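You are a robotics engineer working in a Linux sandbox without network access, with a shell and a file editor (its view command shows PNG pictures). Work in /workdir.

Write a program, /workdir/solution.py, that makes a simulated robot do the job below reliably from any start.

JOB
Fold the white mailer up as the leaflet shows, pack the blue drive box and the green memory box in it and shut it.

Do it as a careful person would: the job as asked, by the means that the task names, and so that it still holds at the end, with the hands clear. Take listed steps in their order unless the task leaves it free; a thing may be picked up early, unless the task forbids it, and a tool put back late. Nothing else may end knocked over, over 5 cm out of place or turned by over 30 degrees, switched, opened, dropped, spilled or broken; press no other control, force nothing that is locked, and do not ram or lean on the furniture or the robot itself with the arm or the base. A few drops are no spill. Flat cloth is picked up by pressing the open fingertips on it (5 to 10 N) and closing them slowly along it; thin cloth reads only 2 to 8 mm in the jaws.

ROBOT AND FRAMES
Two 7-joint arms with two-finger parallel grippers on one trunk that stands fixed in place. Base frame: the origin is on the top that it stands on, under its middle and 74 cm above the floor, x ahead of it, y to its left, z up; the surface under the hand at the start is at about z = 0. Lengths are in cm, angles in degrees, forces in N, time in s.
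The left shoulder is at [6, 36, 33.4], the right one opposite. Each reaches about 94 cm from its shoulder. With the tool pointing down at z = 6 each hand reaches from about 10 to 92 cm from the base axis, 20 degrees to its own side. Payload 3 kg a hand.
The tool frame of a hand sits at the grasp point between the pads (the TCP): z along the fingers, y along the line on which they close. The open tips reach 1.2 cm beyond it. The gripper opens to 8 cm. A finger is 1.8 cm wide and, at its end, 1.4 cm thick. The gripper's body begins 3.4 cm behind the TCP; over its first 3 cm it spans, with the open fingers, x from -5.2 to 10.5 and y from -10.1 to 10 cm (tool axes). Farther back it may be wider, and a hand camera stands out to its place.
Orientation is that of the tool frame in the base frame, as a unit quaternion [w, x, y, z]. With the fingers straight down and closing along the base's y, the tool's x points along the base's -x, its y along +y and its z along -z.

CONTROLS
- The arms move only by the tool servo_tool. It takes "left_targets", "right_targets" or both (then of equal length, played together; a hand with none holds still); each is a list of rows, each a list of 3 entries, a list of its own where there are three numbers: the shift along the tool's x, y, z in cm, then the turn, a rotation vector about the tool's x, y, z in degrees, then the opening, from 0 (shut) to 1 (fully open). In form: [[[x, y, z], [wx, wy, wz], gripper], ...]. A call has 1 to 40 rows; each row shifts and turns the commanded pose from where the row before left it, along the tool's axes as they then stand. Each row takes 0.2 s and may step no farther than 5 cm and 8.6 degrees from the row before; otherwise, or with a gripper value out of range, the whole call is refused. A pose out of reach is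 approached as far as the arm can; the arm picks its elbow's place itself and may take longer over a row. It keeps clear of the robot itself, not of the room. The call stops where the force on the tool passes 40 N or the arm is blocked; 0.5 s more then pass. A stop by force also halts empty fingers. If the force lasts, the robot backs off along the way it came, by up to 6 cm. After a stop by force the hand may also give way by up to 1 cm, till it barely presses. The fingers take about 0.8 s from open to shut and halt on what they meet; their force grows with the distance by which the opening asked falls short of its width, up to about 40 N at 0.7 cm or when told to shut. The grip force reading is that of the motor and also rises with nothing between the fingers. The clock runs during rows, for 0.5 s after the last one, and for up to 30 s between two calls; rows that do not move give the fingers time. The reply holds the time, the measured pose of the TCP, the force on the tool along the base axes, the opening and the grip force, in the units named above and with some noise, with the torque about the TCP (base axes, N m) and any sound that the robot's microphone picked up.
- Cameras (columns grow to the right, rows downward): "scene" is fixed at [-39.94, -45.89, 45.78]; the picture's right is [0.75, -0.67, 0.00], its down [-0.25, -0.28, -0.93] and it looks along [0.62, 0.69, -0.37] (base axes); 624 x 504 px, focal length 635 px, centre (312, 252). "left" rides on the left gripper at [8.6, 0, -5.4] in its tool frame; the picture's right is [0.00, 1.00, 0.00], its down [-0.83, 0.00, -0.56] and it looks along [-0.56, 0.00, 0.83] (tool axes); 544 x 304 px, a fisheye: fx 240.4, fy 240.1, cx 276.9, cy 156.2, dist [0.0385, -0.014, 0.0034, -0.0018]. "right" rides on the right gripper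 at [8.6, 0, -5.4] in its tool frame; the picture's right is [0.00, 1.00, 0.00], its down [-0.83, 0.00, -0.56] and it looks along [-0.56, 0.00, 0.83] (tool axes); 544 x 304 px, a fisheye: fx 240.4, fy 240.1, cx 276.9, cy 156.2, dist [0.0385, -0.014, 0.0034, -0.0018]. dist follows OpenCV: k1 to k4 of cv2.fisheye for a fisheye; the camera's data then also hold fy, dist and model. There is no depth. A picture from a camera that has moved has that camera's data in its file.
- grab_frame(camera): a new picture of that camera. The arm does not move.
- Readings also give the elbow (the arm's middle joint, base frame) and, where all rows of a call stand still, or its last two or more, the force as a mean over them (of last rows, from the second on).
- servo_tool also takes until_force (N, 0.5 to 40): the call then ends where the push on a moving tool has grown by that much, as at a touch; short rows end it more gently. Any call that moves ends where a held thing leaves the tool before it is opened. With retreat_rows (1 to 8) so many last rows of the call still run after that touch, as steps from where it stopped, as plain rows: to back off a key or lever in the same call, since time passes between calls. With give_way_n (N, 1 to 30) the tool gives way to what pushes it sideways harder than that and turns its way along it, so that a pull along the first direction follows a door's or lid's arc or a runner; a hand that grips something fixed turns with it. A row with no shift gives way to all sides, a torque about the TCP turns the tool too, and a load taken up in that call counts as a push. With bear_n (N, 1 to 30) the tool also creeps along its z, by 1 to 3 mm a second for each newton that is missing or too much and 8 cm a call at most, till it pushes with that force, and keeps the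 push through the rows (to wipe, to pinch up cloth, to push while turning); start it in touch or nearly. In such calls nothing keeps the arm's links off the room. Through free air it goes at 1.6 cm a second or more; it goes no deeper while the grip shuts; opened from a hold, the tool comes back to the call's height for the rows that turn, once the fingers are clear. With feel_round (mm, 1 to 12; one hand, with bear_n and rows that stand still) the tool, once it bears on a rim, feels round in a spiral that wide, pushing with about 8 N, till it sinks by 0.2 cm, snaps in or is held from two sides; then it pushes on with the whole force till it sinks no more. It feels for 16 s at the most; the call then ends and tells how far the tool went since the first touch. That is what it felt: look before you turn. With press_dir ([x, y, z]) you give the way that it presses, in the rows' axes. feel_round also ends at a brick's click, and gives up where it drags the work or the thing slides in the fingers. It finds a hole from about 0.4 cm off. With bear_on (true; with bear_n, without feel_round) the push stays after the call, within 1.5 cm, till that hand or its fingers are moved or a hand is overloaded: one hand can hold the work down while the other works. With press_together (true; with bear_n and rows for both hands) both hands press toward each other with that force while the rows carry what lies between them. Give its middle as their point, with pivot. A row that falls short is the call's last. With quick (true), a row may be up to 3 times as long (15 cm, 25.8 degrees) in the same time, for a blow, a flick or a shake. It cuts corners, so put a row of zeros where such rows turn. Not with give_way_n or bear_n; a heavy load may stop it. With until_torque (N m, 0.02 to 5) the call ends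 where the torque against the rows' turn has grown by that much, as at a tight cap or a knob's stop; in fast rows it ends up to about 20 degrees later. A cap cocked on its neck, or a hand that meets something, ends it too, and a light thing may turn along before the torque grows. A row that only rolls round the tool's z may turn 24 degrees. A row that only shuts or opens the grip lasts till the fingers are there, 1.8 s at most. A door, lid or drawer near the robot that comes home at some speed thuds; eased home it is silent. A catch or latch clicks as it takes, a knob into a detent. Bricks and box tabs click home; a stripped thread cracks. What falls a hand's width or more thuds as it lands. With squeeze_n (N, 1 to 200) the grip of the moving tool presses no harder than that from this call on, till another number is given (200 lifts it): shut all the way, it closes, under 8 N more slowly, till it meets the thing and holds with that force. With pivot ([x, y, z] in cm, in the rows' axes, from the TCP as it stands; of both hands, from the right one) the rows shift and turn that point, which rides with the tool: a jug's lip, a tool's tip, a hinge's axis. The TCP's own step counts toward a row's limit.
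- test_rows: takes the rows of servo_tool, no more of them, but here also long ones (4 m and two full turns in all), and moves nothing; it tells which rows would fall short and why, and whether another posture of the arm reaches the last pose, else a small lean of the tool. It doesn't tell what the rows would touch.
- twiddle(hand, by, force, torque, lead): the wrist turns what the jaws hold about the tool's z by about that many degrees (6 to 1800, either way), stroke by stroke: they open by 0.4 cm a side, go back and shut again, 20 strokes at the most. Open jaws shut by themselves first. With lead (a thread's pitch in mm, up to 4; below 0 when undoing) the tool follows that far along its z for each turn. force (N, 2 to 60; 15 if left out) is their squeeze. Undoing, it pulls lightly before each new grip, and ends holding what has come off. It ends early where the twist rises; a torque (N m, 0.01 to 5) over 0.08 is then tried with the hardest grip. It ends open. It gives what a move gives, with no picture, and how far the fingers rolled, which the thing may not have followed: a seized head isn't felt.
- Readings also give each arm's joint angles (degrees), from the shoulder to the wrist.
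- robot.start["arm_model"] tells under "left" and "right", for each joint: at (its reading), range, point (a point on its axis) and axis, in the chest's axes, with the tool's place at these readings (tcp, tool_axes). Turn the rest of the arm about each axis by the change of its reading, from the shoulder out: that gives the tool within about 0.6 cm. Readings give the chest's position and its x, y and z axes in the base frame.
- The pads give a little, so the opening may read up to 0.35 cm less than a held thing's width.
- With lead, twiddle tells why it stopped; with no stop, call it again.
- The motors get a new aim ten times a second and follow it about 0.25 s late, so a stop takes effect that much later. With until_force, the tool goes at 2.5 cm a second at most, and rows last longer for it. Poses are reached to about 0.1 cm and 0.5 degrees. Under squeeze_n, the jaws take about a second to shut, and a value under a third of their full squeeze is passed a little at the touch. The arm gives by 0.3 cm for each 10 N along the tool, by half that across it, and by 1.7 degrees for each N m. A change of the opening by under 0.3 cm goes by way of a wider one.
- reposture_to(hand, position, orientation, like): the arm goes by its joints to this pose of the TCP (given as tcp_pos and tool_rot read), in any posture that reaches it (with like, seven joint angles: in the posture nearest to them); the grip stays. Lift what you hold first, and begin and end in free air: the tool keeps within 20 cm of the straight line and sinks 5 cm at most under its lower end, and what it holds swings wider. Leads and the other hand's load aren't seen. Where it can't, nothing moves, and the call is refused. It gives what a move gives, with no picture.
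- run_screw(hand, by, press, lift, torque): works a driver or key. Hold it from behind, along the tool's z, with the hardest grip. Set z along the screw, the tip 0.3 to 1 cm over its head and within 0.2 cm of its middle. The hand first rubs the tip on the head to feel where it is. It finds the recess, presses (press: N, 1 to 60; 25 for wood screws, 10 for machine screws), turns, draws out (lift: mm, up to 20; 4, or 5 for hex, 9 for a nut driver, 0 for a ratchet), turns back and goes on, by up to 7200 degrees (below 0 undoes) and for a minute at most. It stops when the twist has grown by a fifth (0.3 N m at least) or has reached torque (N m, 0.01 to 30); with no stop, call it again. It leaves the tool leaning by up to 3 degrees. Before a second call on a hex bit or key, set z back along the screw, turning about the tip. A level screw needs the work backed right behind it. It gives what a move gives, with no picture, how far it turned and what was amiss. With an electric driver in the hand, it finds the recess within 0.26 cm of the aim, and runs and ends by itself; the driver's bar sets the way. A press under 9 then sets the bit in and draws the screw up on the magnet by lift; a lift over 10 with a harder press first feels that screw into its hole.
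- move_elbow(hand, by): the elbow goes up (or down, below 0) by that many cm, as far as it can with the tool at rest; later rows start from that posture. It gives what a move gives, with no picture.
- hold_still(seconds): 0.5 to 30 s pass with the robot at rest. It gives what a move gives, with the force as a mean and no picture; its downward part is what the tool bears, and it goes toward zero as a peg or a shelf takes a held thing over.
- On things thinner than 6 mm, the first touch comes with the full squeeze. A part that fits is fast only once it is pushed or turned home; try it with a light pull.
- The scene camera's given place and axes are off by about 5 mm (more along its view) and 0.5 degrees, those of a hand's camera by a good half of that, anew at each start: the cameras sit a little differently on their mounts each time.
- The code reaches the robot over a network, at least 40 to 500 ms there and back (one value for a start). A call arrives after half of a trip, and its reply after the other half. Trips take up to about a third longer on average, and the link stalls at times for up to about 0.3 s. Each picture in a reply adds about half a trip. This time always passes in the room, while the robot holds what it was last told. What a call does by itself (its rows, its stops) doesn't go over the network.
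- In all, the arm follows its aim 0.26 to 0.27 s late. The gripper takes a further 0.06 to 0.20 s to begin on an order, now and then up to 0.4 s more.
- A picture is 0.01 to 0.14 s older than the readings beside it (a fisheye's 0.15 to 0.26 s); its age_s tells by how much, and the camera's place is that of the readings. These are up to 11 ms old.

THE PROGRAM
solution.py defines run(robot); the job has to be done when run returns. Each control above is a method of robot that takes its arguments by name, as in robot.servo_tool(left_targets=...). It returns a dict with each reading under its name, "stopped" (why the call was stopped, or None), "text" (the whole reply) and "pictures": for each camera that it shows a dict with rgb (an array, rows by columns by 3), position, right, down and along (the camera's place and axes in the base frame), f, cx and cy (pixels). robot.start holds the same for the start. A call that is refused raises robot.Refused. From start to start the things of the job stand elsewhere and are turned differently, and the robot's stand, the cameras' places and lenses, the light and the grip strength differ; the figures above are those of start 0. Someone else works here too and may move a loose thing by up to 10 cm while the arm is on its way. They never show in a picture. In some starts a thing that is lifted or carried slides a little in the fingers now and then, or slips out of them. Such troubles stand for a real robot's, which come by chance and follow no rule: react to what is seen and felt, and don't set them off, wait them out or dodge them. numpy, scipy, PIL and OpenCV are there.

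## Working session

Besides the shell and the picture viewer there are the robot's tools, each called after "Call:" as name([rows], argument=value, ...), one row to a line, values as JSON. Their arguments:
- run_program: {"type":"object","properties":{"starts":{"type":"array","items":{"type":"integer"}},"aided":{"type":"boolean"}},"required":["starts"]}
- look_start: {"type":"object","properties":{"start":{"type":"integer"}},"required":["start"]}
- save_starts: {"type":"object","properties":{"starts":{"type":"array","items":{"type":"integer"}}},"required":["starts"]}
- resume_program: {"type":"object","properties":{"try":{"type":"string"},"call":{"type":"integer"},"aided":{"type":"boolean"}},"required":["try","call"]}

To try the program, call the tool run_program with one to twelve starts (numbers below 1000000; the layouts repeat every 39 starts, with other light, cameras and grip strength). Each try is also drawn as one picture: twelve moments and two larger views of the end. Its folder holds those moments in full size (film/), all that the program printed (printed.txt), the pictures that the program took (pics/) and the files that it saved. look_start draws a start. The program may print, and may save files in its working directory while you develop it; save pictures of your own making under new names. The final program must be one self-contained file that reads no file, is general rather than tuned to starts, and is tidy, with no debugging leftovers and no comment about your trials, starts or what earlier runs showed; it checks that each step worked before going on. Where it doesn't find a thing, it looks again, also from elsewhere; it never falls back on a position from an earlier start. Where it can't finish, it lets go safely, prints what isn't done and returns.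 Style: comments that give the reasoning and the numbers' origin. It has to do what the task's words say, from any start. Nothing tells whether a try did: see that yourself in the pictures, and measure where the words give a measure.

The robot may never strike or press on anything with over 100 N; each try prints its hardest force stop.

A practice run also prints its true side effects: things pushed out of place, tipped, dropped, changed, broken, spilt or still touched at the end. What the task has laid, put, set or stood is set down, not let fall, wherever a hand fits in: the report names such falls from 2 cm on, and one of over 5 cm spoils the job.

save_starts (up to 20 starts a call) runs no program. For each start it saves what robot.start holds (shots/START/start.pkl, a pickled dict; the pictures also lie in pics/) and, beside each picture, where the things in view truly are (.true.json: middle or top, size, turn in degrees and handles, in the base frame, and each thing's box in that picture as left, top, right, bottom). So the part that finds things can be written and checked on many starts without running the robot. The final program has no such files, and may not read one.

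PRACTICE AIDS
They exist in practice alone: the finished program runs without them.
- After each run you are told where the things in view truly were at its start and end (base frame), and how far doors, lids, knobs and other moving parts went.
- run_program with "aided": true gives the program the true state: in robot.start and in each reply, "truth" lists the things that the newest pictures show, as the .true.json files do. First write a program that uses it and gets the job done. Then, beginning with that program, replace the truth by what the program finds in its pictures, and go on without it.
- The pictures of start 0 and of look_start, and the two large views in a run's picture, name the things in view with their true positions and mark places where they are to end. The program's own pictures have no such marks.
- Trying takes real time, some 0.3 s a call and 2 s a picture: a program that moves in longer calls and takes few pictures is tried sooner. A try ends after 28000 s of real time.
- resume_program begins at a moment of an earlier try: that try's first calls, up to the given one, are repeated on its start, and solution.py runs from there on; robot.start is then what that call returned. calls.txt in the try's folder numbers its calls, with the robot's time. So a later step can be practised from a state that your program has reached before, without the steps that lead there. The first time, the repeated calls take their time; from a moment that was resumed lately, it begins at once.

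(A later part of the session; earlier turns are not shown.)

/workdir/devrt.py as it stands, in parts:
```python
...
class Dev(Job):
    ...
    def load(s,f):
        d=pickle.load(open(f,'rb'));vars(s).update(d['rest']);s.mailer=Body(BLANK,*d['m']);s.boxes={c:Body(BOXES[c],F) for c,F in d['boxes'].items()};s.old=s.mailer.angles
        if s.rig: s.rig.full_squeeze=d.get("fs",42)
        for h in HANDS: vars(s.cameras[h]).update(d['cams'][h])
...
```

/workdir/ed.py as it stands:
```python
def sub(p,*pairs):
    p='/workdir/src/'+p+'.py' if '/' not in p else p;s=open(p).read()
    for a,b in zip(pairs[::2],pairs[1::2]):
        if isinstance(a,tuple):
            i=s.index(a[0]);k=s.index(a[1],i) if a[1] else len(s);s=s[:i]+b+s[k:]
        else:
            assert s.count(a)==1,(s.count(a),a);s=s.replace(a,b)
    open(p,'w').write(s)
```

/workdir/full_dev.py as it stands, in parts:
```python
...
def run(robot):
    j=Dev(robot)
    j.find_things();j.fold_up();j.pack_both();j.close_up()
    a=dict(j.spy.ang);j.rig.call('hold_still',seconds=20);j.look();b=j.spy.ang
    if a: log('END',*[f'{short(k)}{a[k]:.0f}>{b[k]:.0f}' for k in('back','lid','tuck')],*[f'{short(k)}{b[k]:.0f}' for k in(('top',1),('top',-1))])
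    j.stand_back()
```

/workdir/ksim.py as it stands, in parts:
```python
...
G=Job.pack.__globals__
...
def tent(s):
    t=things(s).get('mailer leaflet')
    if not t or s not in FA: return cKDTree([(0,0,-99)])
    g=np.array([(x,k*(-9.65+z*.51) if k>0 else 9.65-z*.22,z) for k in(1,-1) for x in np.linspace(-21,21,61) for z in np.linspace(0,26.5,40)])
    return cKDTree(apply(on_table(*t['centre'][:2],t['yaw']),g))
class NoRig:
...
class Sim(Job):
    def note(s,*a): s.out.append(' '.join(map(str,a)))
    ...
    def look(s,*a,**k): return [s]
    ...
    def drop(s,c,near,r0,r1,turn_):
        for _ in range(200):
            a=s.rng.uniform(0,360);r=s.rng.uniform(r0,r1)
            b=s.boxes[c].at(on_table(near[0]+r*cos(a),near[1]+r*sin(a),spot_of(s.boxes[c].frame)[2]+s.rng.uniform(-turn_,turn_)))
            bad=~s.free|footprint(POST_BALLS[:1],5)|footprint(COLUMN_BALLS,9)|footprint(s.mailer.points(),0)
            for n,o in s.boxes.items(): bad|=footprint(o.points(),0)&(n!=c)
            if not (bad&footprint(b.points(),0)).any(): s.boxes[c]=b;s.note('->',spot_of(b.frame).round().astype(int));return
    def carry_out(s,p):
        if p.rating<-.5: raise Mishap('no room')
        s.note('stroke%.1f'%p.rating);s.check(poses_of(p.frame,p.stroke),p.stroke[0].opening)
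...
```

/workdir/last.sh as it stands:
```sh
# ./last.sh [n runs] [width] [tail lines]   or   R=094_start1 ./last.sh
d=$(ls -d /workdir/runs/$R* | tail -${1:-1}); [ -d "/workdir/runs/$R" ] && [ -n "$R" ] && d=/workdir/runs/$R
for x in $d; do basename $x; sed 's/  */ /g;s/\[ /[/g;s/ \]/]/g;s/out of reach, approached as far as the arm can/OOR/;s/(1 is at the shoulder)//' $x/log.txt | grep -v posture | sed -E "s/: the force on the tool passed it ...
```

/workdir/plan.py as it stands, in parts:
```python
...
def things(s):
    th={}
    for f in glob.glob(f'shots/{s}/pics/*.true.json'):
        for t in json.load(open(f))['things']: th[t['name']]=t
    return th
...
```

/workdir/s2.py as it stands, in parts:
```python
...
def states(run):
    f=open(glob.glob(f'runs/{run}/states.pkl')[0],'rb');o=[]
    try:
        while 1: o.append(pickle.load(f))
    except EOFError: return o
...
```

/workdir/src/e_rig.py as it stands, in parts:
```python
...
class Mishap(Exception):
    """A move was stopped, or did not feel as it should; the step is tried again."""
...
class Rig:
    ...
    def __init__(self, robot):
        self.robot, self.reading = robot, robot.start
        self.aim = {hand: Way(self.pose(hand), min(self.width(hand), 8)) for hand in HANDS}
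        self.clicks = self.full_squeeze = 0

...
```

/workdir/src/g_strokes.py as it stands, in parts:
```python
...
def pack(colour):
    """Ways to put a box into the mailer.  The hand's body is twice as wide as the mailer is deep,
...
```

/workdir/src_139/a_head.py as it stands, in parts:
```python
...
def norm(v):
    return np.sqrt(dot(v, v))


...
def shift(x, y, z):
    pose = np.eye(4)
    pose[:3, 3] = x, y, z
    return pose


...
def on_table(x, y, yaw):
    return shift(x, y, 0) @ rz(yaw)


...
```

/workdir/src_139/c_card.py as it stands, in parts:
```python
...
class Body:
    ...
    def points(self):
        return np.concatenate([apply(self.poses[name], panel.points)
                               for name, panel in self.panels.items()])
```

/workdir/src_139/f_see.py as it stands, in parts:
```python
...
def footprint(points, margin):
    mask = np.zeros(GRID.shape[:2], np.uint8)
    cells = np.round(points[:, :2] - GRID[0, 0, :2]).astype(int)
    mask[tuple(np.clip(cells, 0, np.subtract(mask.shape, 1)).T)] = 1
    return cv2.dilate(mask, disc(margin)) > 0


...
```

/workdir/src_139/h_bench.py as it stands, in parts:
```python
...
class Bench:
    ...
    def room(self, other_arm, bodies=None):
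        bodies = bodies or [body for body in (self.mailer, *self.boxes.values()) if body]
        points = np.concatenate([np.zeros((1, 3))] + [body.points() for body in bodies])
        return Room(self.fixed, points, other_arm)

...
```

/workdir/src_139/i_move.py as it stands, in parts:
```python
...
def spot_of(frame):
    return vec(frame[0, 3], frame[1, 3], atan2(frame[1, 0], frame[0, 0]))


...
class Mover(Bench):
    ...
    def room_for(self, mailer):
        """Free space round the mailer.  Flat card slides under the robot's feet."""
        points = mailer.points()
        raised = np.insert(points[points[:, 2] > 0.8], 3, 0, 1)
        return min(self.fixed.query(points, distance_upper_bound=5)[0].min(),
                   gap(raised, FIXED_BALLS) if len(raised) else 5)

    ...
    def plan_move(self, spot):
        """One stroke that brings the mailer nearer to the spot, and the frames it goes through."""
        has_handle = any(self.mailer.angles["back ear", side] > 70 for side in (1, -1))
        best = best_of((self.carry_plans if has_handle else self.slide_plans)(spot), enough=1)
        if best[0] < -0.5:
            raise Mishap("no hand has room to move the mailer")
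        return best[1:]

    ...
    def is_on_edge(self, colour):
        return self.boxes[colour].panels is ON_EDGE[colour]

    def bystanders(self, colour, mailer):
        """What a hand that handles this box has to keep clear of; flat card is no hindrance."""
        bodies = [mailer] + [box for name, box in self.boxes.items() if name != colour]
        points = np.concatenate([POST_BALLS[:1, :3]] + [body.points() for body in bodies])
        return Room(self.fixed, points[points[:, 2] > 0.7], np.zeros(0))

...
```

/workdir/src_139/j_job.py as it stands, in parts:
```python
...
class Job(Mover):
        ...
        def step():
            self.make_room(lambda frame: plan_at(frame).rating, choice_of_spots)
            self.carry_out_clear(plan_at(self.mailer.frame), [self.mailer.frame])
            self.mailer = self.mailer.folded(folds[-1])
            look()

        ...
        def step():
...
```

View /tmp/a.png

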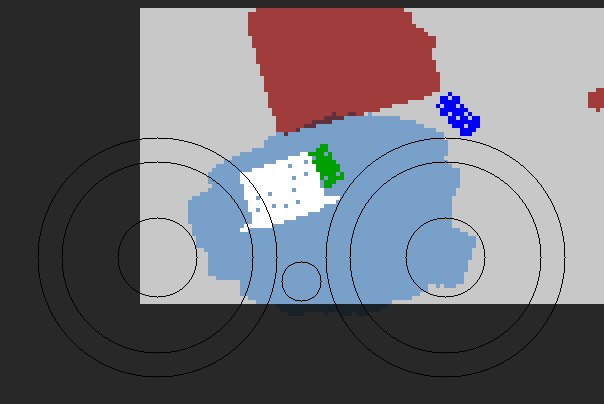

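```bash
cd /workdir && cat ksim.py; R=144_start1125 ./last.sh 1 200 | tail -16
```

```text
"kinematic test of the box logistics: python3 ksim.py first last  (seeds)"
from s2 import *
import sys,vt
G=Job.pack.__globals__
RUNS=[d[5:] for d in sorted(glob.glob('runs/1[123][0-9]_start1???')) if d[5:8] in('114','121','123','124','131','134','136') and any(os.path.exists(f'{d}/job{n}.pkl') for n in range(14,24))]
def tent(s):
    t=things(s).get('mailer leaflet')
    if not t or s not in FA: return cKDTree([(0,0,-99)])
    g=np.array([(x,k*(-9.65+z*.51) if k>0 else 9.65-z*.22,z) for k in(1,-1) for x in np.linspace(-21,21,61) for z in np.linspace(0,26.5,40)])
    return cKDTree(apply(on_table(*t['centre'][:2],t['yaw']),g))
class NoRig:
    clicks=0
    def set_jaws(s,*a): pass
class Sim(Job):
    def note(s,*a): s.out.append(' '.join(map(str,a)))
    def snap(s,h): return None
    def back_off(s): pass
    def spot_box(s,*a,**k): return True
    def search_box(s,c): pass
    def look(s,*a,**k): return [s]
    def check(s,poses,w,load=()):
        P=[poses[0]]
        for p in poses[1:]: P+=line(P[-1],p,1,5)
        B=hand_balls(np.array(P),w,load).reshape(-1,4);g=(s.T.query(B[:,:3],distance_upper_bound=9)[0]-B[:,3]).min()
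        if g<.8: s.note('GAP%.1f'%g)
    def drop(s,c,near,r0,r1,turn_):
        for _ in range(200):
            a=s.rng.uniform(0,360);r=s.rng.uniform(r0,r1)
            b=s.boxes[c].at(on_table(near[0]+r*cos(a),near[1]+r*sin(a),spot_of(s.boxes[c].frame)[2]+s.rng.uniform(-turn_,turn_)))
            bad=~s.free|footprint(POST_BALLS[:1],5)|footprint(COLUMN_BALLS,9)|footprint(s.mailer.points(),0)
            for n,o in s.boxes.items(): bad|=footprint(o.points(),0)&(n!=c)
            if not (bad&footprint(b.points(),0)).any(): s.boxes[c]=b;s.note('->',spot_of(b.frame).round().astype(int));return
    def carry_out(s,p):
        if p.rating<-.5: raise Mishap('no room')
        s.note('stroke%.1f'%p.rating);s.check(poses_of(p.frame,p.stroke),p.stroke[0].opening)
    def draw_out(s,c): s.note('drag',c[0]);Job.draw_out(s,c);s.note(spot_of(s.boxes[c].frame).round().astype(int))
    def transfer(s,c,p):
        s.k+=1
        if s.k==s.when:
            if s.kind=='move': s.note('MOVED',c[0]);s.drop(c,p.taking.frame[:2,3],4,10,15)
            else: s.note('SLIP',c[0]);s.drop(c,p.flight[s.rng.integers(0,9)].pose[:2,3],0,7,180)
            raise Mishap('')
        packed=norm((p.putting.frame-s.mailer.frame)[:3,3])<.01
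        s.note(c[0]+'%.1f'%p.rating,'IN' if packed else spot_of(p.putting.frame).round().astype(int),*['HIGH']*int(max(w.pose[2,3] for w in p.flight)>24))
        s.check(poses_of(p.taking.frame,p.taking.stroke),8)
        s.check([w.pose for w in p.flight],BOX_SIZE[c][1],np.insert(apply(inverse(p.taking.stroke[3].pose),BOXES[c]['box'].rim),3,0,1))
        s.boxes[c]=s.boxes[c].at(p.putting.frame)
        if packed: s.inside.add(c)
G['print_inside']=lambda v,m,c:[(0,0,0)]*(c in v.inside)
def case(seed):
    rng=np.random.default_rng(seed);A=[r for r in RUNS if (int(r[-4:])%39 in FA)==(seed%3>0)];run=A[rng.integers(len(A))]
    j=Sim(NoRig());Dev.load(j,next(f for n in range(14,24) if os.path.exists(f:=f'runs/{run}/job{n}.pkl')))
    j.fixed=cKDTree(obstacle_points(j.table&~j.free));j.T=tent(int(run[-4:])%39)
    j.rng=rng;j.out=[];j.k=0;j.inside=set();j.when=rng.integers(1,5);j.kind=rng.choice(['move','slip'])
    G['print']=lambda m:j.note('!'+m.split(': ')[1]) if m.split(': ')[1] else 0
    j.ear=j.wall=j.side=lambda *a:None
    return run,j
def play(j):
    j.fold_up()
    F=on_table(*[(26.5,4.5,108.5),(26.7,5,95),(24,5,108)][j.rng.integers(3)]);m=Body(BLANK,F,BOX)
    j.mailer=m if j.room_for(m)>1 else m.at(on_table(22,5,108))
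    j.pack_both()
if __name__=='__main__':
  for seed in range(int(sys.argv[1]),int(sys.argv[2])+1):
    run,j=case(seed);t=time.time();res='ok'
    try: play(j)
    except Exception as e: res='FAIL '+repr(e)[:50]
    print(seed,run[-4:],res,f'{time.time()-t:.0f}s',re.sub(r'\[ ','[',re.sub(' +',' ','; '.join(j.out))),flush=True)
265 t740 L2.7 see [23.8 4.9 106.9] | lt86
272 t755 L2.9 see [27.8 9.7 119.8] | lt86
286 t796 R2.2 see [28. 9.8 120.3] lw93 | lt86
293 t816 L2.6 see [27.8 -10.2 59.8] | lt86
306 t855 L2.6 see [27.8 -10.2 59.6] rw92 | lt86
318 t893 R2.3 see [27.9 -10. 59.8] T25 | lt86
336 t956 R1.6 see [27.8 -10.2 59.3] L90 T84 | lt86 L96
! again 336 shutting the lid
353 t1006 R1.7 see [27.8 -10.2 59.2] | true [-0. -0. 0.8] lt86 L96
! again 353 shutting the lid
370 t1056 R1.7 see [27.8 -10.2 59.3] | lt86 L96
! again 370 shutting the lid
387 t1106 R1.7 see [28. -10.1 59.1] | lt86 L96
! again 387 shutting the lid
403 t1155 R1.8 see [27.8 -10.2 59.1] | lt86 L96
CRASH Unfinished('shutting the lid') [('close_up', 267), ('shut', 252), ('fold', 123), ('attempt', 72), ('attempt', 52)]
```

```bash
cd /workdir && cat src/f_see.py | sed -n '1,245p'
```

```text
# ---------------------------------------------------------------- seeing
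# The table is grey-blue, and ratios of colours do not change in shadows.  So things are found
# by their outlines against the table's colour, and models are fitted to these outlines.

CAMERA_MOUNT = shift(8.6, 0, -5.4) @ ry(-34) @ rz(90)  # in the tool frame; x right, y down
GRID = np.mgrid[-30:71.0, -75:76.0, 0:1.0][..., 0].transpose(1, 2, 0)  # the table, cm by cm


def sample(image, pixels):
    pixels = np.asarray(pixels, np.float32)
    flat = pixels.reshape(len(pixels), -1, 2)
    return cv2.remap(image, flat, None, cv2.INTER_LINEAR).reshape(pixels.shape[:-1])


def disc(radius):
    return cv2.getStructuringElement(cv2.MORPH_ELLIPSE, (2 * radius + 1,) * 2)


class Camera:
    """What is learnt about a hand's camera: its mounting error and its colour of the table."""

    def __init__(self):
        self.error, self.table_hue = np.eye(4), None


class View:
    """One picture of a hand's camera, with the parts of the robot that hide things in it."""

    def __init__(self, picture, camera, balls):
        self.picture, self.camera = picture, camera
        self.stated = np.eye(4)
        self.stated[:3] = np.array([picture[k] for k in ("right", "down", "along", "position")]).T
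        self.rgb = cv2.GaussianBlur(picture["rgb"].astype(np.float32), (0, 0), 0.7) + 4
        red, green, blue = np.log(self.rgb).transpose(2, 0, 1)
        self.hue = np.stack([blue - red, green - (blue + red) / 2], -1)
        rays = self.rays()
        self.ground = self.stated[:3, 3] - rays * self.stated[2, 3] / np.minimum(rays[..., 2:], -0.05)
        # The picture's circle ends 60 degrees off its axis.  A box's print may show over a foot's rim.
        self.unhidden = (rays @ self.stated[:3, 2] > cos(57)) & self.passes(rays, balls)
        self.clear = self.unhidden & self.passes(rays, FOOT_BALLS)

    def passes(self, rays, balls):
        """Which rays keep well off the balls, but for those right at the camera."""
        return np.all([rays @ toward < np.sqrt(toward @ toward - radius ** 2)
                       for toward, radius in zip(balls[:, :3] - self.stated[:3, 3], 1.15 * balls[:, 3])
                       if norm(toward) >= radius + 3], 0)

    def rays(self):
        p = self.picture
        rows, columns = np.indices(self.rgb.shape[:2])
        x, y = (columns - p["cx"]) / p["f"], (rows - p["cy"]) / p["fy"]
        radius = np.hypot(x, y) + 1e-9
        angles = np.linspace(0, 1.4, 200)
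        angle = np.interp(radius, self.distorted(angles), angles)
        rays = np.stack([x / radius * np.sin(angle), y / radius * np.sin(angle), np.cos(angle)], -1)
        return rays @ self.stated[:3, :3].T

    def distorted(self, angle):
        return angle * np.polyval([*self.picture["dist"][::-1], 1], angle ** 2)

    def project(self, points):
        p, pose = self.picture, self.stated @ self.camera.error
        local = (points - pose[:3, 3]) @ pose[:3, :3]
        radius = norm(local[..., :2]) + 1e-9
        scale = self.distorted(np.minimum(np.arctan2(radius, local[..., 2]), 1.45)) / radius
        return local[..., :2] * scale[..., None] * (p["f"], p["fy"]) + (p["cx"], p["cy"])

    def shows(self, middle, radius):
        """Whether a disc round this point is in clear view."""
        ring = middle + radius * np.array([(cos(a), sin(a), 0) for a in range(0, 360, 30)])
        return sample(np.float32(self.unhidden), self.project(ring)).mean() > 0.7

    def table_hues(self):
        """Hues of what lies in the strip ahead of the robot, most of which is table."""
        strip = (np.abs(self.ground[..., 0] - 19) < 14) & (np.abs(self.ground[..., 1]) < 40)
        return self.hue[strip & self.clear]

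    def classify(self):
        blue, green = self.camera.table_hue
        self.off = self.hue - self.camera.table_hue
        # White card lies 0.3 off the table's hue, and the table varies by 0.04.
        self.thing = np.clip((norm(self.off) - 0.07) / 0.14, 0, 1).astype(np.float32)
        # This measure is linear in the light, so blur does not shift its edges.
        table = unit(np.exp(vec(-blue / 2, green, blue / 2)))
        self.contrast = norm(self.rgb - dot(self.rgb, table)[..., None] * table).astype(np.float32)
        self.evidence = (2 * self.thing - 1) * self.clear
        return self

    def coloured(self, colour):
        """Pixels with the print of the blue or the green box."""
        if colour == "green":
            return (self.off[..., 1] > 0.2) & self.unhidden
        return (self.off[..., 0] > 0.35) & (self.rgb[..., 2] > 1.15 * self.rgb[..., 1]) & self.unhidden

    def cover(self, body):
        mask = np.zeros(self.clear.shape, np.uint8)
        for name, panel in body.panels.items():
            layers = np.linspace(-panel.half, panel.half, 2 + int(panel.half * 5))
            rims = apply(body.poses[name], panel.rim + np.outer(layers, (0, 0, 1))[:, None])
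            for rim in np.round(self.project(rims) * 8).astype(np.int32):
                cv2.fillPoly(mask, [rim], 1, shift=3)
        return mask

    def edges(self, body, reach):
        """Pair points on the body's outline with the edges seen within `reach` cm of them."""
        index, local, world, across = [], [], [], []
        for k, (name, panel) in enumerate(body.panels.items()):
            pose = body.poses[name]
            sight = apply(inverse(pose), self.stated[:3, 3]) - panel.rim
            normal = unit(np.cross(panel.tangents, sight))
            normal *= np.where(dot(normal, panel.outward) < 0, -1, 1)[:, None]
            points = panel.rim + np.outer(np.sign(normal[:, 2]), (0, 0, panel.half))
            index.append([k] * len(points))
            local.append(points)
            world.append(apply(pose, points))
            across.append(normal @ pose[:3, :3].T)
        index, local, world, across = map(np.concatenate, (index, local, world, across))
        pixels = self.project(world)
        across = (self.project(world + 0.01 * across) - pixels) / 0.01
        scale, across = norm(across) + 1e-6, unit(across)
        steps = np.arange(-26, 27.0)
        ray = pixels[:, None] + across[:, None] * steps[:, None]
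        cover, clear, thing, contrast = (sample(image.astype(np.float32), ray) for image in (
            self.cover(body), self.clear, self.thing, self.contrast))
        outline = (cover[:, 29:33].max(1) == 0) & (clear[:, 24:31].min(1) > 0.9)
        # An edge has the thing on its inner side and the table 3 to 4 pixels farther out.
        fall = contrast[:, 3:-5] - contrast[:, 5:-3]
        steps = steps[4:-4]
        is_edge = ((thing[:, 3:-5] > 0.6) & (np.maximum(thing[:, 7:-1] - 0.3, thing[:, 8:]) < 0.4)
                   & (np.minimum(clear[:, 2:-6], clear[:, 8:]) > 0.9)
                   & (np.abs(steps) <= np.maximum(reach * scale, 2)[:, None]))
        best = np.argmax(fall * is_edge, 1)
        weight = np.maximum(fall, 1e-6) ** 2 * (np.abs(steps - steps[best][:, None]) <= 2)
        found = pixels + across * (weight @ steps / weight.sum(1))[:, None]
        keep = outline & is_edge.any(1)
        return index[keep], local[keep], found[keep], across[keep], outline.sum()


def refine(model, spread, views, reaches=(1.5, 0.8, 0.4)):
    """Fit model(values), a body, to the edges in the views.  `spread` tells how far each value
    may be from zero.  Returns the body and the share of its outline that was seen."""
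    spread = vec(*spread)
    values = 0 * spread

    def misses(values, matches):
        body = model(values)
        poses = np.array([body.poses[name] for name in body.panels])
        result = []
        for view, (index, local, found, across, _) in zip(views, matches):
            world = np.einsum("nij,nj->ni", poses[index, :3, :3], local) + poses[index, :3, 3]
            result.append(dot(view.project(world) - found, across))
        return np.concatenate(result)

    for reach in reaches:
        matches = [view.edges(model(values), reach) for view in views]
        for _ in range(3):  # Gauss-Newton, with little weight on edges that do not belong
            miss = misses(values, matches)
            slope = np.array([(misses(values + step, matches) - miss) / 0.01
                              for step in np.diag(0.01 * spread)])
            weight = 0.3 / (1 + (miss / (3 * reach)) ** 2)
            values = values - spread * np.linalg.solve(
                slope * weight @ slope.T + np.eye(len(values)),
                slope * weight @ miss + values / spread)
    seen = np.sum(np.abs(misses(values, matches)) < 2.5)
    return model(values), seen / max(sum(match[-1] for match in matches), 20)


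def climb(score, body, size):
    """Shift and turn the body, in ever smaller steps, for as long as its score rises."""
    best = score(body)
    while size > 0.3:
        steps = np.diag(vec(1, 1, 3) * size)
        tries = [body.moved(*step) for step in (*steps, *-steps)]
        scores = [score(other) for other in tries]
        if max(scores) > best:
            best, body = max(scores), tries[np.argmax(scores)]
        else:
            size /= 2
    return body


def plan_view(views, image_of, height=0):
    """Mean over the views of image_of(view), seen from above on GRID, and where it was seen."""
    total = count = 0
    for view in views:
        pixels = view.project(GRID + (0, 0, height))
        shown = sample(view.unhidden.astype(np.float32), pixels) > 0.99
        total = total + shown * sample(image_of(view).astype(np.float32), pixels)
        count = count + shown
    return (total / np.maximum(count, 1)).astype(np.float32), count > 0


def footprint(points, margin):
    mask = np.zeros(GRID.shape[:2], np.uint8)
    cells = np.round(points[:, :2] - GRID[0, 0, :2]).astype(int)
    mask[tuple(np.clip(cells, 0, np.subtract(mask.shape, 1)).T)] = 1
    return cv2.dilate(mask, disc(margin)) > 0


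def distance_from(cells):
    return cv2.distanceTransform(np.uint8(~cells), cv2.DIST_L2, 5)


def find_blank(views):
    """Slide the flat blank's shape, with a rim of table round it, over the whole plan view."""
    plan = np.pad(plan_view(views, lambda view: view.evidence)[0], 31)
    best = (-np.inf,)
    for yaw in range(0, 360, 4):
        shape = np.zeros((63, 63), np.uint8)
        for panel in BLANK.values():
            rim = apply(rz(yaw), panel.rim)[:, 1::-1] + 31
            cv2.fillPoly(shape, [np.round(rim * 8).astype(np.int32)], 1, shift=3)
        rim = cv2.dilate(shape, disc(3)) - shape
        template = (shape / shape.sum() - rim / rim.sum()).astype(np.float32)
        scores = cv2.matchTemplate(plan, template, cv2.TM_CCORR)
        x, y, _ = GRID.reshape(-1, 3)[scores.argmax()]
        best = max(best, (scores.max(), x, y, yaw))
    return Body(BLANK, on_table(*best[1:]))


def calibrate(mailer, views, cameras):
    """The blank lies still while the cameras move, which reveals how they sit on their mounts."""
    def model(values):
        for camera, error in zip(cameras, values[3:].reshape(-1, 6)):
            camera.error = shift(*error[:3]) @ turn(error[3:])
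        return mailer.moved(*values[:3])

    return refine(model, [3, 3, 8] + [0.3] * 6 * len(cameras), views, (2, 1, 0.5, 0.4))


def find_box(colour, views, mailer, others, allowed, last_level=0):
    """The box of this colour in the allowed cells of GRID, or None.  If it has slipped from a
    hand, it may stand on its edge or lie on the mailer's rim."""
    plan = plan_view(views, lambda view: view.coloured(colour), last_level + 1.2)[0] * allowed
    plan = cv2.blur(plan, (5, 5))
    x, y, _ = GRID.reshape(-1, 3)[plan.argmax()]
    views = sorted(views, key=lambda view: norm(view.stated[:3, 3] - (x, y, 0)))
    views = [view for view in views if view.shows(vec(x, y, last_level + 1), 0)][:3]
    if plan.max() < 0.1 or not views:  # the print fills half the window, or a quarter in glare
        return None
    gains = []
    for view in views:
        gain = view.evidence.copy()
        for other in (mailer, *others):
            gain[(view.cover(other) > 0) & (gain > 0)] = 0
```

```bash
cd /workdir && cat src/f_see.py | sed -n '245,345p'; cat pv.py; python3 pv.py 144_start1125:334,336; ls runs/144_start1125/pic33*
```

```text
            gain[(view.cover(other) > 0) & (gain > 0)] = 0
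        gains.append(gain + 2 * view.coloured(colour))

    def score(box):
        return sum(cv2.sumElems(gain * view.cover(box))[0] for view, gain in zip(views, gains))

    def fitted(model, level):
        boxes = [Body(model, shift(x, y, level) @ rz(yaw) @ shift(along, 0.8, 0))
                 for yaw, along in product(range(0, 360, 15), (-3, 0, 3))]
        return climb(score, max(boxes, key=score), 2)

    boxes = [fitted(BOXES[colour], 0), fitted(ON_EDGE[colour], 0), fitted(BOXES[colour], RIM)]
    over_mailer = np.all(np.abs(apply(inverse(mailer.frame), boxes[2].frame[:3, 3])[:2]) < (9.8, 6.9))
    box = max(boxes if over_mailer and mailer.angles["inner", -1] > 75 else boxes[:2], key=score)
    box, seen = refine(lambda values: box.moved(*values), (1, 1, 6), views, (0.8, 0.4))
    # Where it lies over the mailer, its outline does not show.
    over_table = np.mean(~footprint(mailer.points(), 1)[footprint(box.points(), 0)])
    return box if seen >= 0.4 * over_table else None


def learn_table(camera, views):
    """The table is the bluest thing of any size ahead of the robot."""
    hues = np.concatenate([view.table_hues() for view in views if view.camera is camera])
    camera.table_hue = np.median(hues[hues[:, 0] > np.percentile(hues[:, 0], 85) - 0.12], 0)


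def find_table(views):
    """The cells of GRID in the table's rectangle, and those where bare table was seen."""
    bare = plan_view(views, lambda view: view.thing < 0.3)[0] > 0.2
    bare = cv2.morphologyEx(bare.astype(np.uint8), cv2.MORPH_OPEN, disc(2))
    _, labels, statistics, _ = cv2.connectedComponentsWithStats(bare)
    ahead = (np.abs(GRID[..., 0] - 19) < 14) & (np.abs(GRID[..., 1]) < 40)
    parts = [k for k in np.unique(labels[ahead]) if k and statistics[k, cv2.CC_STAT_AREA] > 100]
    cells = GRID[np.isin(labels, parts)]
    low, high = np.percentile(cells, (0.3, 99.7), axis=0)
    return np.all((GRID >= low) & (GRID <= high), -1), bare > 0


def obstacle_points(cells):
    """Points that fill other things on these cells.  Their height can't be seen.  Large ones are
    taken to rise away from the robot as the leaflet on its stand does, small ones to be like a mug."""
    image = cells.astype(np.float32)
    depth = sum(sample(image, (GRID - k * unit(GRID) - GRID[0, 0])[..., 1::-1]) for k in range(1, 15))
    is_small = distance_from(distance_from(~cells) > 7) > 12
    height = np.maximum(2 * depth, 12 * is_small)
    return np.concatenate([GRID[cells & (height >= z)] + (0, 0, z) for z in range(0, 29, 2)])


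def agreement(views, body):
    """How much better the body explains the pictures than bare table does."""
    return sum(cv2.sumElems(view.evidence * view.cover(body))[0] for view in views)


def fit_mailer(guesses, views, unsure):
    """Find the mailer near the best of these guesses.  The creases in `unsure` may be at any angle;
    the others are only let creep a little."""
    def score(body):
        return agreement(views, body)

    mailer = max((climb(score, guess, 4) for guess in guesses), key=score)
    for name in unsure:
        # Where the outline does not tell, the believed angle stays.
        believed = mailer.angles[name]
        mailer = max((mailer.folded({name: angle}) for angle in (believed, *range(0, 97, 6))),
                     key=lambda body: score(body) - 0.6 * abs(body.angles[name] - believed))
    mailer = climb(score, mailer, 1)
    if mailer.angles["inner", 1] > 75:  # a locked side fixes the walls
        loose = ["lid"] + [name for name in ("tuck", ("wing", 1), ("wing", -1)) if mailer.angles[name] > 5]
        loose += ["back"] * int(mailer.angles["lid"] > 15)  # but a hand on the lid may draw that one in
    else:
        loose = [name for name in ("front", "back") if mailer.angles[name] > 5]
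    loose += [(name, side) for side in (1, -1) for name in ("outer", "inner")
              if 20 < mailer.angles["inner", side] < 75]
    loose = list(dict.fromkeys([*loose, *unsure]))

    def model(values):
        angles = {name: mailer.angles[name] + change for name, change in zip(loose, values[3:])}
        return Body(BLANK, mailer.frame @ on_table(*values[:3]), mailer.angles | angles)

    return refine(model, [1, 1, 4] + [6 if name in unsure else 2 for name in loose], views)


def print_inside(view, mailer, colour):
    """The points in the open mailer that show this box's print, if they make up 3 square cm and
    none is seen beyond the rim.  Gloss washes it out in there, so it is compared with the card."""
    def seen(image, points):
        return sample(np.float32(image), view.project(apply(mailer.frame, points)))

    channel, least = (0, 0.35) if colour == "blue" else (1, 0.09)
    inside = np.mgrid[-7:7.1:0.5, -4.5:4.6:0.5, 2.5:3].reshape(3, -1).T
    hues = seen(view.hue[..., channel], inside)
    inside = inside[hues - np.median(hues) > least]
    rim = np.mgrid[-10:11, -8:7, RIM:7].reshape(3, -1).T
    rim = rim[(np.abs(rim[:, 0]) > 8.5) | (rim[:, 1] < -6.5)]
    return list(inside) if len(inside) > 12 and seen(view.coloured(colour), rim).sum() < 2 else []

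"python3 pv.py run:n run:n ... -> /tmp/a.png"
import sys,pickle,os
from PIL import Image
if os.path.exists('/tmp/a.png'): os.remove('/tmp/a.png')
A=[a.split(':') for a in sys.argv[1:]];A=[(r,int(n)) for r,ns in A for n in ns.split(',')]
im=Image.new('RGB',(544*min(len(A),2),304*((len(A)+1)//2)))
for k,(r,n) in enumerate(A): im.paste(Image.fromarray(pickle.load(open(f'/workdir/runs/{r}/pic{n:03d}.pkl','rb'))['pic']['rgb']),(k%2*544,k//2*304))
im.save('/tmp/a.png')
runs/144_start1125/pic334.pkl
runs/144_start1125/pic336.pkl
```

View /tmp/a.png

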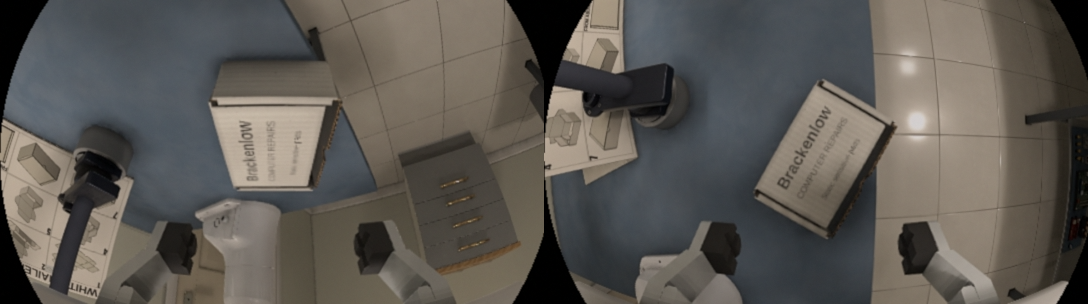

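```bash
cd /workdir && python3 - <<'E'
from ed import sub
sub('j_job','''            return angles["back"] + angles["lid"] > 176 and angles["tuck"] > 60 and not self.in_stroke

''','''            """Its outline tells the lid's slope to 6 degrees; in doubt it is pressed once more."""
            slopes.append(180 - angles["back"] - angles["lid"])
            return (slopes[-1] < 4 or max(slopes[-2:]) < 8) and angles["tuck"] > 60 and not self.in_stroke

        slopes = []
''')
sub('i_move','''            """It should end 32 to 38 cm from a shoulder, and a hand's breadth from other things."""
            swept = np.concatenate([box.points() + move * t for t in (0.4, 0.7, 1)])
            reach = min(norm((top + move - SHOULDER * MIRROR[hand])[:2]) for hand in HANDS)
            return (np.sum(taken & footprint(swept, 0)) + max(32 - reach, 0, reach - 38) + norm(move) / 10
                    + max(13 - self.fixed.query(top + move)[0], 0)
''','''            """It should end 32 to 38 cm from a shoulder, a hand's breadth from other things, and
            not where it has had to be dragged from before."""
            swept, end = np.concatenate([box.points() + move * t for t in (0.4, 0.7, 1)]), top + move
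            reach = min(norm((end - SHOULDER * MIRROR[hand])[:2]) for hand in HANDS)
            return (np.sum(taken & footprint(swept, 0)) + max(32 - reach, 0, reach - 38) + norm(move) / 10
                    + sum(max(13 - tree.query(end)[0], 0) for tree in (room.fixed, room.work))
                    + sum(3 * max(6 - norm(end - place), 0) for place in self.bad_places)
''','''        room = self.bystanders(colour, self.mailer)
        moves = [length * vec(cos(a), sin(a), 0) for length in (6, 10, 14) for a in range(-105, 106, 15)]
''','''        room = self.bystanders(colour, self.mailer)
        self.bad_places.append(top)
        moves = [length * vec(cos(a), sin(a), 0) for length in (6, 10, 14) for a in range(-105, 106, 15)]
''','''    def table_round(self, frame, points):
''','''    def __init__(self, rig):
        super().__init__(rig)
        self.bad_places = []  # where a box could not be gripped

    def table_round(self, frame, points):
''')
E
cat > t2.py <<'E'
from ksim import *
# drop a box all round the folded mailer and pack it
import sys
def one(run,n,c,spot):
    j=Sim(NoRig());Dev.load(j,f'runs/{run}/job{n}.pkl');j.T=tent(int(run[-4:])%39)
    j.rng=np.random.default_rng(0);j.out=[];j.k=0;j.inside=set();j.when=0
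    G['print']=lambda m:j.note('!'+m.split(': ')[1]) if m.split(': ')[1] else 0
    if c=='blue': j.boxes.pop('green')
    if spot is None or np.isscalar(spot):
        j.rng=np.random.default_rng(spot);j.drop(c,j.mailer.frame[:2,3],7,17,180)
    else: j.boxes[c]=j.boxes[c].at(on_table(*spot))
    t=time.time();res='ok'
    try: j.pack(c)
    except Exception as e: res='FAIL '+repr(e)[:50]
    print(spot,run[-4:],res,f'{time.time()-t:.0f}s',re.sub(r'\[ ','[',re.sub(' +',' ','; '.join(j.out)))[:330],flush=True)
def before_pack(run):
    L=open(f'runs/{run}/log.txt').read().split('\n');return int(next(l for l in L if 'lo90' in l).split()[0])
if __name__=='__main__':
  if len(sys.argv)<2: one('144_start1119',269,'green',(30,-5,-123))
  else:
    R=[d[5:] for d in sorted(glob.glob('runs/144_*')+glob.glob('runs/139_start111*'))]
    for s in range(int(sys.argv[1]),int(sys.argv[2])+1):
        r=R[s%len(R)];one(r,before_pack(r),('green','blue')[s%2],s)
E
python3 t2.py; (timeout 500 python3 t2.py 0 18 > /tmp/o1 &  timeout 500 python3 t2.py 19 37 > /tmp/o2; wait); cat /tmp/o1 /tmp/o2 | sed 's/stroke/s/g'
```

```text
(30, -5, -123) 1119 ok 1s drag g; stroke2.8; [30 -15 -123]; g1.4 [37 -24 0]; g1.5 IN
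0 1110 ok 0s -> [42 7 0]; g1.8 IN
1 1111 FAIL Unfinished('packing the blue box') 8s -> [10 4 152]; drag b; !no room; drag b; !no room; drag b; !no room; drag b; !no room; drag b; !no room; drag b; !no room; drag b; !no room; drag b; !no room; drag b; !no room; drag b; !no room
2 1112 ok 33s -> [15 -8 -114]; g0.7 [38 -18 -90]; g2.5 IN
3 1113 ok 9s -> [32 12 -83]; drag b; s2.8; [32 26 -83]; s2.7; b2.8 IN
4 1114 ok 23s -> [38 11 -48]; drag g; s2.6; [37 17 -48]; drag g; s1.6; [37 23 -48]; drag g; s1.4; [37 9 -48]; drag g; s2.9; [40 -5 -48]; g1.7 IN
5 1115 ok 9s -> [11 12 -82]; drag b; s-0.1; [10 18 -82]; b1.2 IN
6 1116 ok 3s -> [18 18 170]; drag g; s1.7; [30 25 170]; g2.0 IN
7 1117 ok 6s -> [12 -6 9]; drag b; s-0.4; [15 -16 9]; b2.5 IN
8 1118 ok 1s -> [31 -11 -42]; g1.7 IN
9 1119 ok 5s -> [34 -8 -125]; b1.8 [37 -25 -135]; b2.6 IN
10 1120 FAIL Unfinished('packing the green box') 7s -> [14 -2 118]; drag g; !no room; drag g; !no room; drag g; !no room; drag g; !no room; drag g; !no room; drag g; !no room; drag g; !no room; drag g; !no room; drag g; !no room; drag g; !no room
11 1121 ok 1s -> [35 14 -54]; drag b; s2.8; [40 22 -54]; s2.6; b2.8 IN
12 1122 ok 32s -> [26 21 54]; g1.6 [37 30 90]; g1.6 IN
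13 1123 ok 2s -> [30 -12 14]; drag b; s2.8; [33 -17 14]; s2.7; b2.5 IN
14 1124 FAIL Unfinished('packing the green box') 8s -> [11 -2 112]; drag g; !no room; drag g; !no room; drag g; !no room; drag g; !no room; drag g; !no room; drag g; !no room; drag g; !no room; drag g; !no room; drag g; !no room; drag g; !no room
15 1125 FAIL Unfinished('packing the blue box') 8s -> [9 -1 97]; drag b; !no room; drag b; !no room; drag b; !no room; drag b; !no room; drag b; !no room; drag b; !no room; drag b; !no room; drag b; !no room; drag b; !no room; drag b; !no room
16 1126 ok 31s -> [16 0 105]; drag g; s0.2; [18 -5 105]; drag g; s0.8; [28 -15 105]; g1.5 [38 -23 0]; g1.6 IN
17 1127 FAIL Unfinished('packing the blue box') 7s -> [15 11 -96]; drag b; s-0.5; [15 5 -96]; drag b; !no room; drag b; !no room; drag b; !no room; drag b; !no room; drag b; !no room; drag b; !no room; drag b; !no room; drag b; !no room; drag b; !no room
18 1128 ok 20s -> [24 -9 74]; g1.5 [33 -19 90]; g2.2 IN
19 1110 FAIL Unfinished('packing the blue box') 17s -> [13 13 98]; drag b; s-0.2; [14 7 98]; drag b; !no room; drag b; !no room; drag b; !no room; drag b; !no room; drag b; !no room; drag b; !no room; drag b; !no room; drag b; !no room; drag b; !no room
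20 1111 ok 10s -> [32 -9 2]; g1.5 [45 -26 90]; s2.6; g2.8 IN
21 1112 ok 0s -> [38 12 82]; drag b; s2.8; [40 21 82]; b2.4 IN
22 1113 FAIL Unfinished('packing the green box') 8s -> [11 0 108]; drag g; !no room; drag g; !no room; drag g; !no room; drag g; !no room; drag g; !no room; drag g; !no room; drag g; !no room; drag g; !no room; drag g; !no room; drag g; !no room
23 1114 ok 18s -> [37 13 81]; drag b; s2.0; [34 23 81]; b1.3 [37 45 -135]; b1.4 IN
24 1115 ok 6s -> [31 19 176]; g1.5 [42 51 0]; s2.8; g1.8 IN
25 1116 ok 18s -> [26 19 150]; drag b; s2.8; [31 28 150]; s2.7; b2.8 IN
26 1117 FAIL Unfinished('packing the green box') 6s -> [15 19 177]; drag g; !no room; drag g; !no room; drag g; !no room; drag g; !no room; drag g; !no room; drag g; !no room; drag g; !no room; drag g; !no room; drag g; !no room; drag g; !no room
27 1118 ok 1s -> [42 9 -100]; s2.7; b2.4 IN
28 1119 ok 4s -> [33 -8 103]; drag g; s2.2; [30 -18 103]; g2.3 IN
29 1120 ok 4s -> [33 19 152]; drag b; s2.8; [35 29 152]; s2.7; b1.5 IN
30 1121 FAIL Unfinished('packing the green box') 7s -> [14 -3 131]; drag g; !no room; drag g; !no room; drag g; !no room; drag g; !no room; drag g; !no room; drag g; !no room; drag g; !no room; drag g; !no room; drag g; !no room; drag g; !no room
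31 1122 FAIL Unfinished('packing the blue box') 8s -> [13 7 104]; drag b; !no room; drag b; !no room; drag b; !no room; drag b; !no room; drag b; !no room; drag b; !no room; drag b; !no room; drag b; !no room; drag b; !no room; drag b; !no room
32 1123 FAIL Unfinished('packing the green box') 7s -> [14 -5 -125]; drag g; !no room; drag g; !no room; drag g; !no room; drag g; !no room; drag g; !no room; drag g; !no room; drag g; !no room; drag g; !no room; drag g; !no room; drag g; !no room
33 1124 FAIL Unfinished('packing the blue box') 8s -> [10 3 94]; drag b; !no room; drag b; !no room; drag b; !no room; drag b; !no room; drag b; !no room; drag b; !no room; drag b; !no room; drag b; !no room; drag b; !no room; drag b; !no room
34 1125 ok 13s -> [19 18 46]; g1.6 [29 27 0]; g1.6 IN
35 1126 FAIL Unfinished('packing the blue box') 9s -> [11 10 112]; drag b; !no room; drag b; !no room; drag b; !no room; drag b; !no room; drag b; !no room; drag b; !no room; drag b; !no room; drag b; !no room; drag b; !no room; drag b; !no room
36 1127 FAIL Unfinished('packing the green box') 7s -> [11 1 131]; drag g; !no room; drag g; !no room; drag g; !no room; drag g; !no room; drag g; !no room; drag g; !no room; drag g; !no room; drag g; !no room; drag g; !no room; drag g; !no room
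37 1128 FAIL Unfinished('packing the blue box') 7s -> [12 0 87]; drag b; !no room; drag b; !no room; drag b; !no room; drag b; !no room; drag b; !no room; drag b; !no room; drag b; !no room; drag b; !no room; drag b; !no room; drag b; !no room
```

```bash
cd /workdir && python3 - <<'E'
from ed import sub
sub('h_bench','''class Plan(NamedTuple):''','''class NoRoom(Mishap):
    """A stroke was not begun, for an arm would have struck something."""


class Plan(NamedTuple):''','''raise Mishap("the arms have no room for the stroke")''','''raise NoRoom("the arms have no room for the stroke")''')
sub('j_job','''    def pack(self, colour):
''','''    def give_way(self, box):
        """Take the mailer away from a box that has fallen behind it."""
        def rate(frame):
            mailer = self.mailer.at(frame)
            room = min(self.room_for(mailer), self.table_round(frame, [(0, 0, 0)]) - 5)
            return min(10 * room, norm(mailer.points() - box.frame[:3, 3]).min()) - abs(frame[1, 3]) / 4

        frames = [shift(12 * cos(a), 12 * sin(a), 0) @ self.mailer.frame for a in range(-90, 91, 15)]
        plan, frames = self.plan_move(spot_of(max(frames, key=rate)))
        self.carry_out(plan)
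        self.mailer = self.mailer.at(frames[-1])

    def pack(self, colour):
''','''        def step():
            if self.is_on_edge(colour):
''','''        def step():
            try:
                fetch()
            except NoRoom:
                self.give_way(self.boxes[colour])
                look()

        def fetch():
            if self.is_on_edge(colour):
''')
E
sed -i 's/raise Mishap(.no room.)/raise NoRoom("no room")/' ksim.py; cat vt.py | head -20
cat > t3.py <<'E'
from t2 import *
R=[d[5:] for d in sorted(glob.glob('runs/144_*')+glob.glob('runs/139_start111*'))]
_g=Job.give_way
def gw(s,b): _g(s,b);s.note('WAY',spot_of(s.mailer.frame).round().astype(int))
Job.give_way=gw
for s in map(int,sys.argv[1:]):
    r=R[s%len(R)];one(r,before_pack(r),('green','blue')[s%2],s)
E
(timeout 550 python3 t3.py 1 10 14 15 17 19 22 26 > /tmp/o1 &  timeout 550 python3 t3.py 30 31 32 33 35 36 37 > /tmp/o2; wait); cat /tmp/o1 /tmp/o2 | sed 's/stroke/s/g'
```

```text
import os;os.chdir('/tmp');exec(open('/workdir/devrt.py').read());os.chdir('/workdir')
def mkview(d,cams):
    r=d['r'];b=[whole_arm(h,vec(*r[h+'_joint angles']),r[h+'_grip_width'])[0] for h in HANDS]
    b=np.concatenate([*b,POST_BALLS,COLUMN_BALLS])
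    return View(d['pic'],cams[d['cam']],b)
def err(body,t,per=360):
    if body is None: return None
    F=body.frame;return (F[:2,3]-t['centre'][:2]).round(2).tolist(),round(float(wrap(atan2(F[1,0],F[0,0])-t['yaw'],per)),1)
def overlay(v,*bodies):
    im=v.picture['rgb'][:,:,::-1].copy();im[~v.clear]=im[~v.clear]*[.6,.6,1]
    for b in filter(None,bodies):
        for n,p in b.panels.items(): cv2.polylines(im,[np.round(v.project(apply(b.poses[n],p.rim))*8).astype(np.int32)],1,(0,200,0),1,cv2.LINE_AA,3)
        for q in v.edges(b,.4)[2]: cv2.circle(im,tuple(np.round(q).astype(int).tolist()),1,(0,0,255),-1)
    return im
1 1111 ok 3s -> [10 4 152]; drag b; s1.5; WAY [37 -1 108]; b1.4 [34 21 45]; b1.7 IN
10 1120 ok 3s -> [14 -2 118]; drag g; s2.8; WAY [33 15 96]; g2.1 [33 -19 0]; g1.9 IN HIGH
14 1124 ok 5s -> [11 -2 112]; drag g; s2.9; WAY [27 16 108]; g2.2 [29 -14 90]; g1.4 IN HIGH
15 1125 ok 2s -> [9 -1 97]; drag b; s2.9; WAY [27 16 108]; drag b; s1.9; [14 -4 97]; b1.8 [29 -14 0]; b1.8 IN
17 1127 ok 4s -> [15 11 -96]; drag b; s-0.5; [15 5 -96]; drag b; s2.7; WAY [38 8 95]; b1.9 [44 29 0] HIGH; b2.0 IN
19 1110 ok 22s -> [13 13 98]; drag b; s-0.2; [14 7 98]; drag b; s2.4; WAY [37 11 95]; b2.2 [33 -19 0]; b2.4 IN
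22 1113 ok 2s -> [11 0 108]; drag g; s2.9; WAY [26 16 108]; g1.4 [29 -10 0]; g1.6 IN HIGH
26 1117 ok 7s -> [15 19 177]; drag g; s2.9; WAY [27 -7 108]; g2.8 [29 15 180]; g2.0 IN
30 1121 ok 2s -> [14 -3 131]; drag g; s1.6; WAY [37 -1 108]; g1.3 IN HIGH
31 1122 ok 22s -> [13 7 104]; drag b; s2.8; WAY [32 -6 95]; b1.6 [37 -32 90] HIGH; b2.6 IN
32 1123 ok 4s -> [14 -5 -125]; drag g; s2.8; WAY [33 15 96]; g1.3 [33 -19 135]; g1.6 IN HIGH
33 1124 ok 14s -> [10 3 94]; drag b; s2.9; WAY [27 16 108]; b1.3 [26 -10 0]; b1.6 IN
35 1126 ok 4s -> [11 10 112]; drag b; s2.8; WAY [38 2 108]; b1.5 IN HIGH
36 1127 ok 2s -> [11 1 131]; drag g; s2.7; WAY [38 8 95]; g1.4 [53 24 0] HIGH; g1.6 IN
37 1128 ok 5s -> [12 0 87]; drag b; s2.8; WAY [33 -5 95]; b1.7 [33 16 0]; b2.8 IN
```

```bash
cd /workdir && R=144_start1124 ./last.sh 1 130 | head -18; cat > t10.py <<'E'
from s2 import *
import sys
run,a,b_=sys.argv[1],int(sys.argv[2]),int(sys.argv[3]);name={'g':'green memory box','b':'blue drive box','m':'white mailer'}[sys.argv[4]]
for r in states(run):
    if a<=r['n']<=b_:
        T={t['name']:t for t in r.get('truth',[])};g=T.get(name,{})
        print(r['n'],*[(h[0],np.round(r[h+'_tcp_pos'],1).tolist(),np.round(r[h+'_contact_force']).astype(int).tolist(),r[h+'_grip_width']) for h in HANDS if r[h+'_tcp_pos'][2]<30],g.get('centre'),g.get('yaw'),g.get('tilt'),(r['stopped'] or '')[:17])
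E
python3 t10.py 144_start1118 19 27 b;  python3 t10.py 144_start1124 89 103 m
```

```text
144_start1124
17 found [20. 4. 102.] [15. -24. -55.] [-0. 22. 133.]
17 <drag green [-0. 22. 133.]
 REFUSED it found no way there; no
! 31 setting the green box aside: the right arm found no free way
38 <transfer green R1.2 tilt42 [-0. 22. 131.] [31. 28. 90.]
49 <drag blue [15. -24. -55.]
74 <transfer blue L1.1 tilt30 [31. -24. -55.] [21. 63. 0.]
 92>> stopped in row 8 (left hand) at 40 N
 94>> stopped in row 5 (left hand) at 40 N
 96>> stopped in row 4 (left hand) at 40 N
 98>> stopped in row 8 (left hand) at 40 N
 100>> stopped in row 5 (left hand) at 40 N
104 t239 R1.5 R1.0 L2.5 L3.0 L2.8 see [25. -4.3 97.5] | 
112 t259 R3.0 see [26.3 -5. 90.4] | 
127 t306 L2.1 see [26.3 -5.1 90.3] rbe84 | 
134 t322 L2.8 see [29.9 -2.8 100.] | 
148 t368 R2.4 see [30. -2.7 100.4] lbe83 | 
19 ('r', [20.0, 4.1, 26.7], [-1, 0, 0], 8.03) [12.4, 17.8, 0.8] 46.0 0 
20 ('r', [11.1, 16.3, 13.2], [0, 0, 0], 8.03) [12.4, 17.8, 0.8] 46.0 0 
21 ('r', [11.8, 17.0, 9.4], [0, 0, 0], 8.03) [12.4, 17.8, 0.8] 46.0 0 
23 ('r', [11.9, 17.2, 3.0], [0, 1, 1], 0.92) [10.8, 13.7, 0.8] 43.0 0 stopped in row 10
24 ('r', [11.9, 17.2, 3.0], [1, 0, 1], 1.38) [10.8, 13.6, 0.8] 43.0 0 
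25 ('r', [11.8, 16.8, 5.4], [0, 0, 1], 0.0) [10.8, 13.4, 0.8] 43.0 0 
26 ('r', [11.7, 16.7, 5.4], [0, 0, 0], 1.47) [10.8, 13.4, 0.8] 43.0 0 
27 ('r', [11.7, 16.8, 7.4], [1, 0, 0], 1.47) [10.8, 13.4, 0.8] 43.0 0 
89 ('l', [19.0, 4.5, 1.9], [2, 2, 7], 0.41) [19.7, 4.5, 0.2] 102.0 0 
90 ('l', [19.0, 4.6, 1.9], [1, -2, 7], 0.4) [19.7, 4.5, 0.2] 102.0 0 
91 ('l', [19.0, 4.5, 1.8], [1, 0, 10], 0.4) [19.7, 4.5, 0.2] 102.0 0 
92 ('l', [20.7, 2.0, 2.0], [-1, 1, 5], 0.39) [21.3, 1.9, 0.2] 101.0 0 stopped in row 8 
93 ('l', [20.7, 2.0, 2.0], [0, 2, 5], 0.39) [21.3, 1.9, 0.2] 101.0 0 
94 ('l', [21.7, 0.6, 1.9], [-1, 1, 7], 0.33) [22.2, 0.6, 0.2] 100.0 0 stopped in row 5 
95 ('l', [21.7, 0.6, 1.9], [-1, 1, 7], 0.33) [22.2, 0.6, 0.2] 100.0 0 
96 ('l', [22.1, -0.0, 1.9], [-1, 1, 6], 0.33) [22.6, 0.0, 0.2] 100.0 0 stopped in row 4 
97 ('l', [22.1, -0.0, 1.9], [-2, 2, 6], 0.33) [22.6, 0.0, 0.2] 100.0 0 
98 ('l', [23.9, -2.9, 1.9], [-1, 1, 6], 0.34) [24.3, -2.9, 0.2] 98.0 0 stopped in row 8 
99 ('l', [23.9, -2.9, 1.9], [0, 1, 7], 0.34) [24.3, -2.9, 0.2] 98.0 0 
100 ('l', [24.7, -4.2, 2.0], [-1, 1, 4], 0.34) [25.0, -4.1, 0.2] 98.0 0 stopped in row 5 
101 ('l', [24.7, -4.2, 2.0], [0, 1, 6], 0.34) [25.0, -4.1, 0.2] 98.0 0 
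102 ('l', [25.3, -5.0, 5.5], [0, -1, -2], 0.38) [25.1, -4.3, 0.2] 98.0 0 
103 ('l', [26.9, -6.9, 27.7], [0, 0, 0], 0.38) [25.1, -4.3, 0.2] 98.0 0 
```

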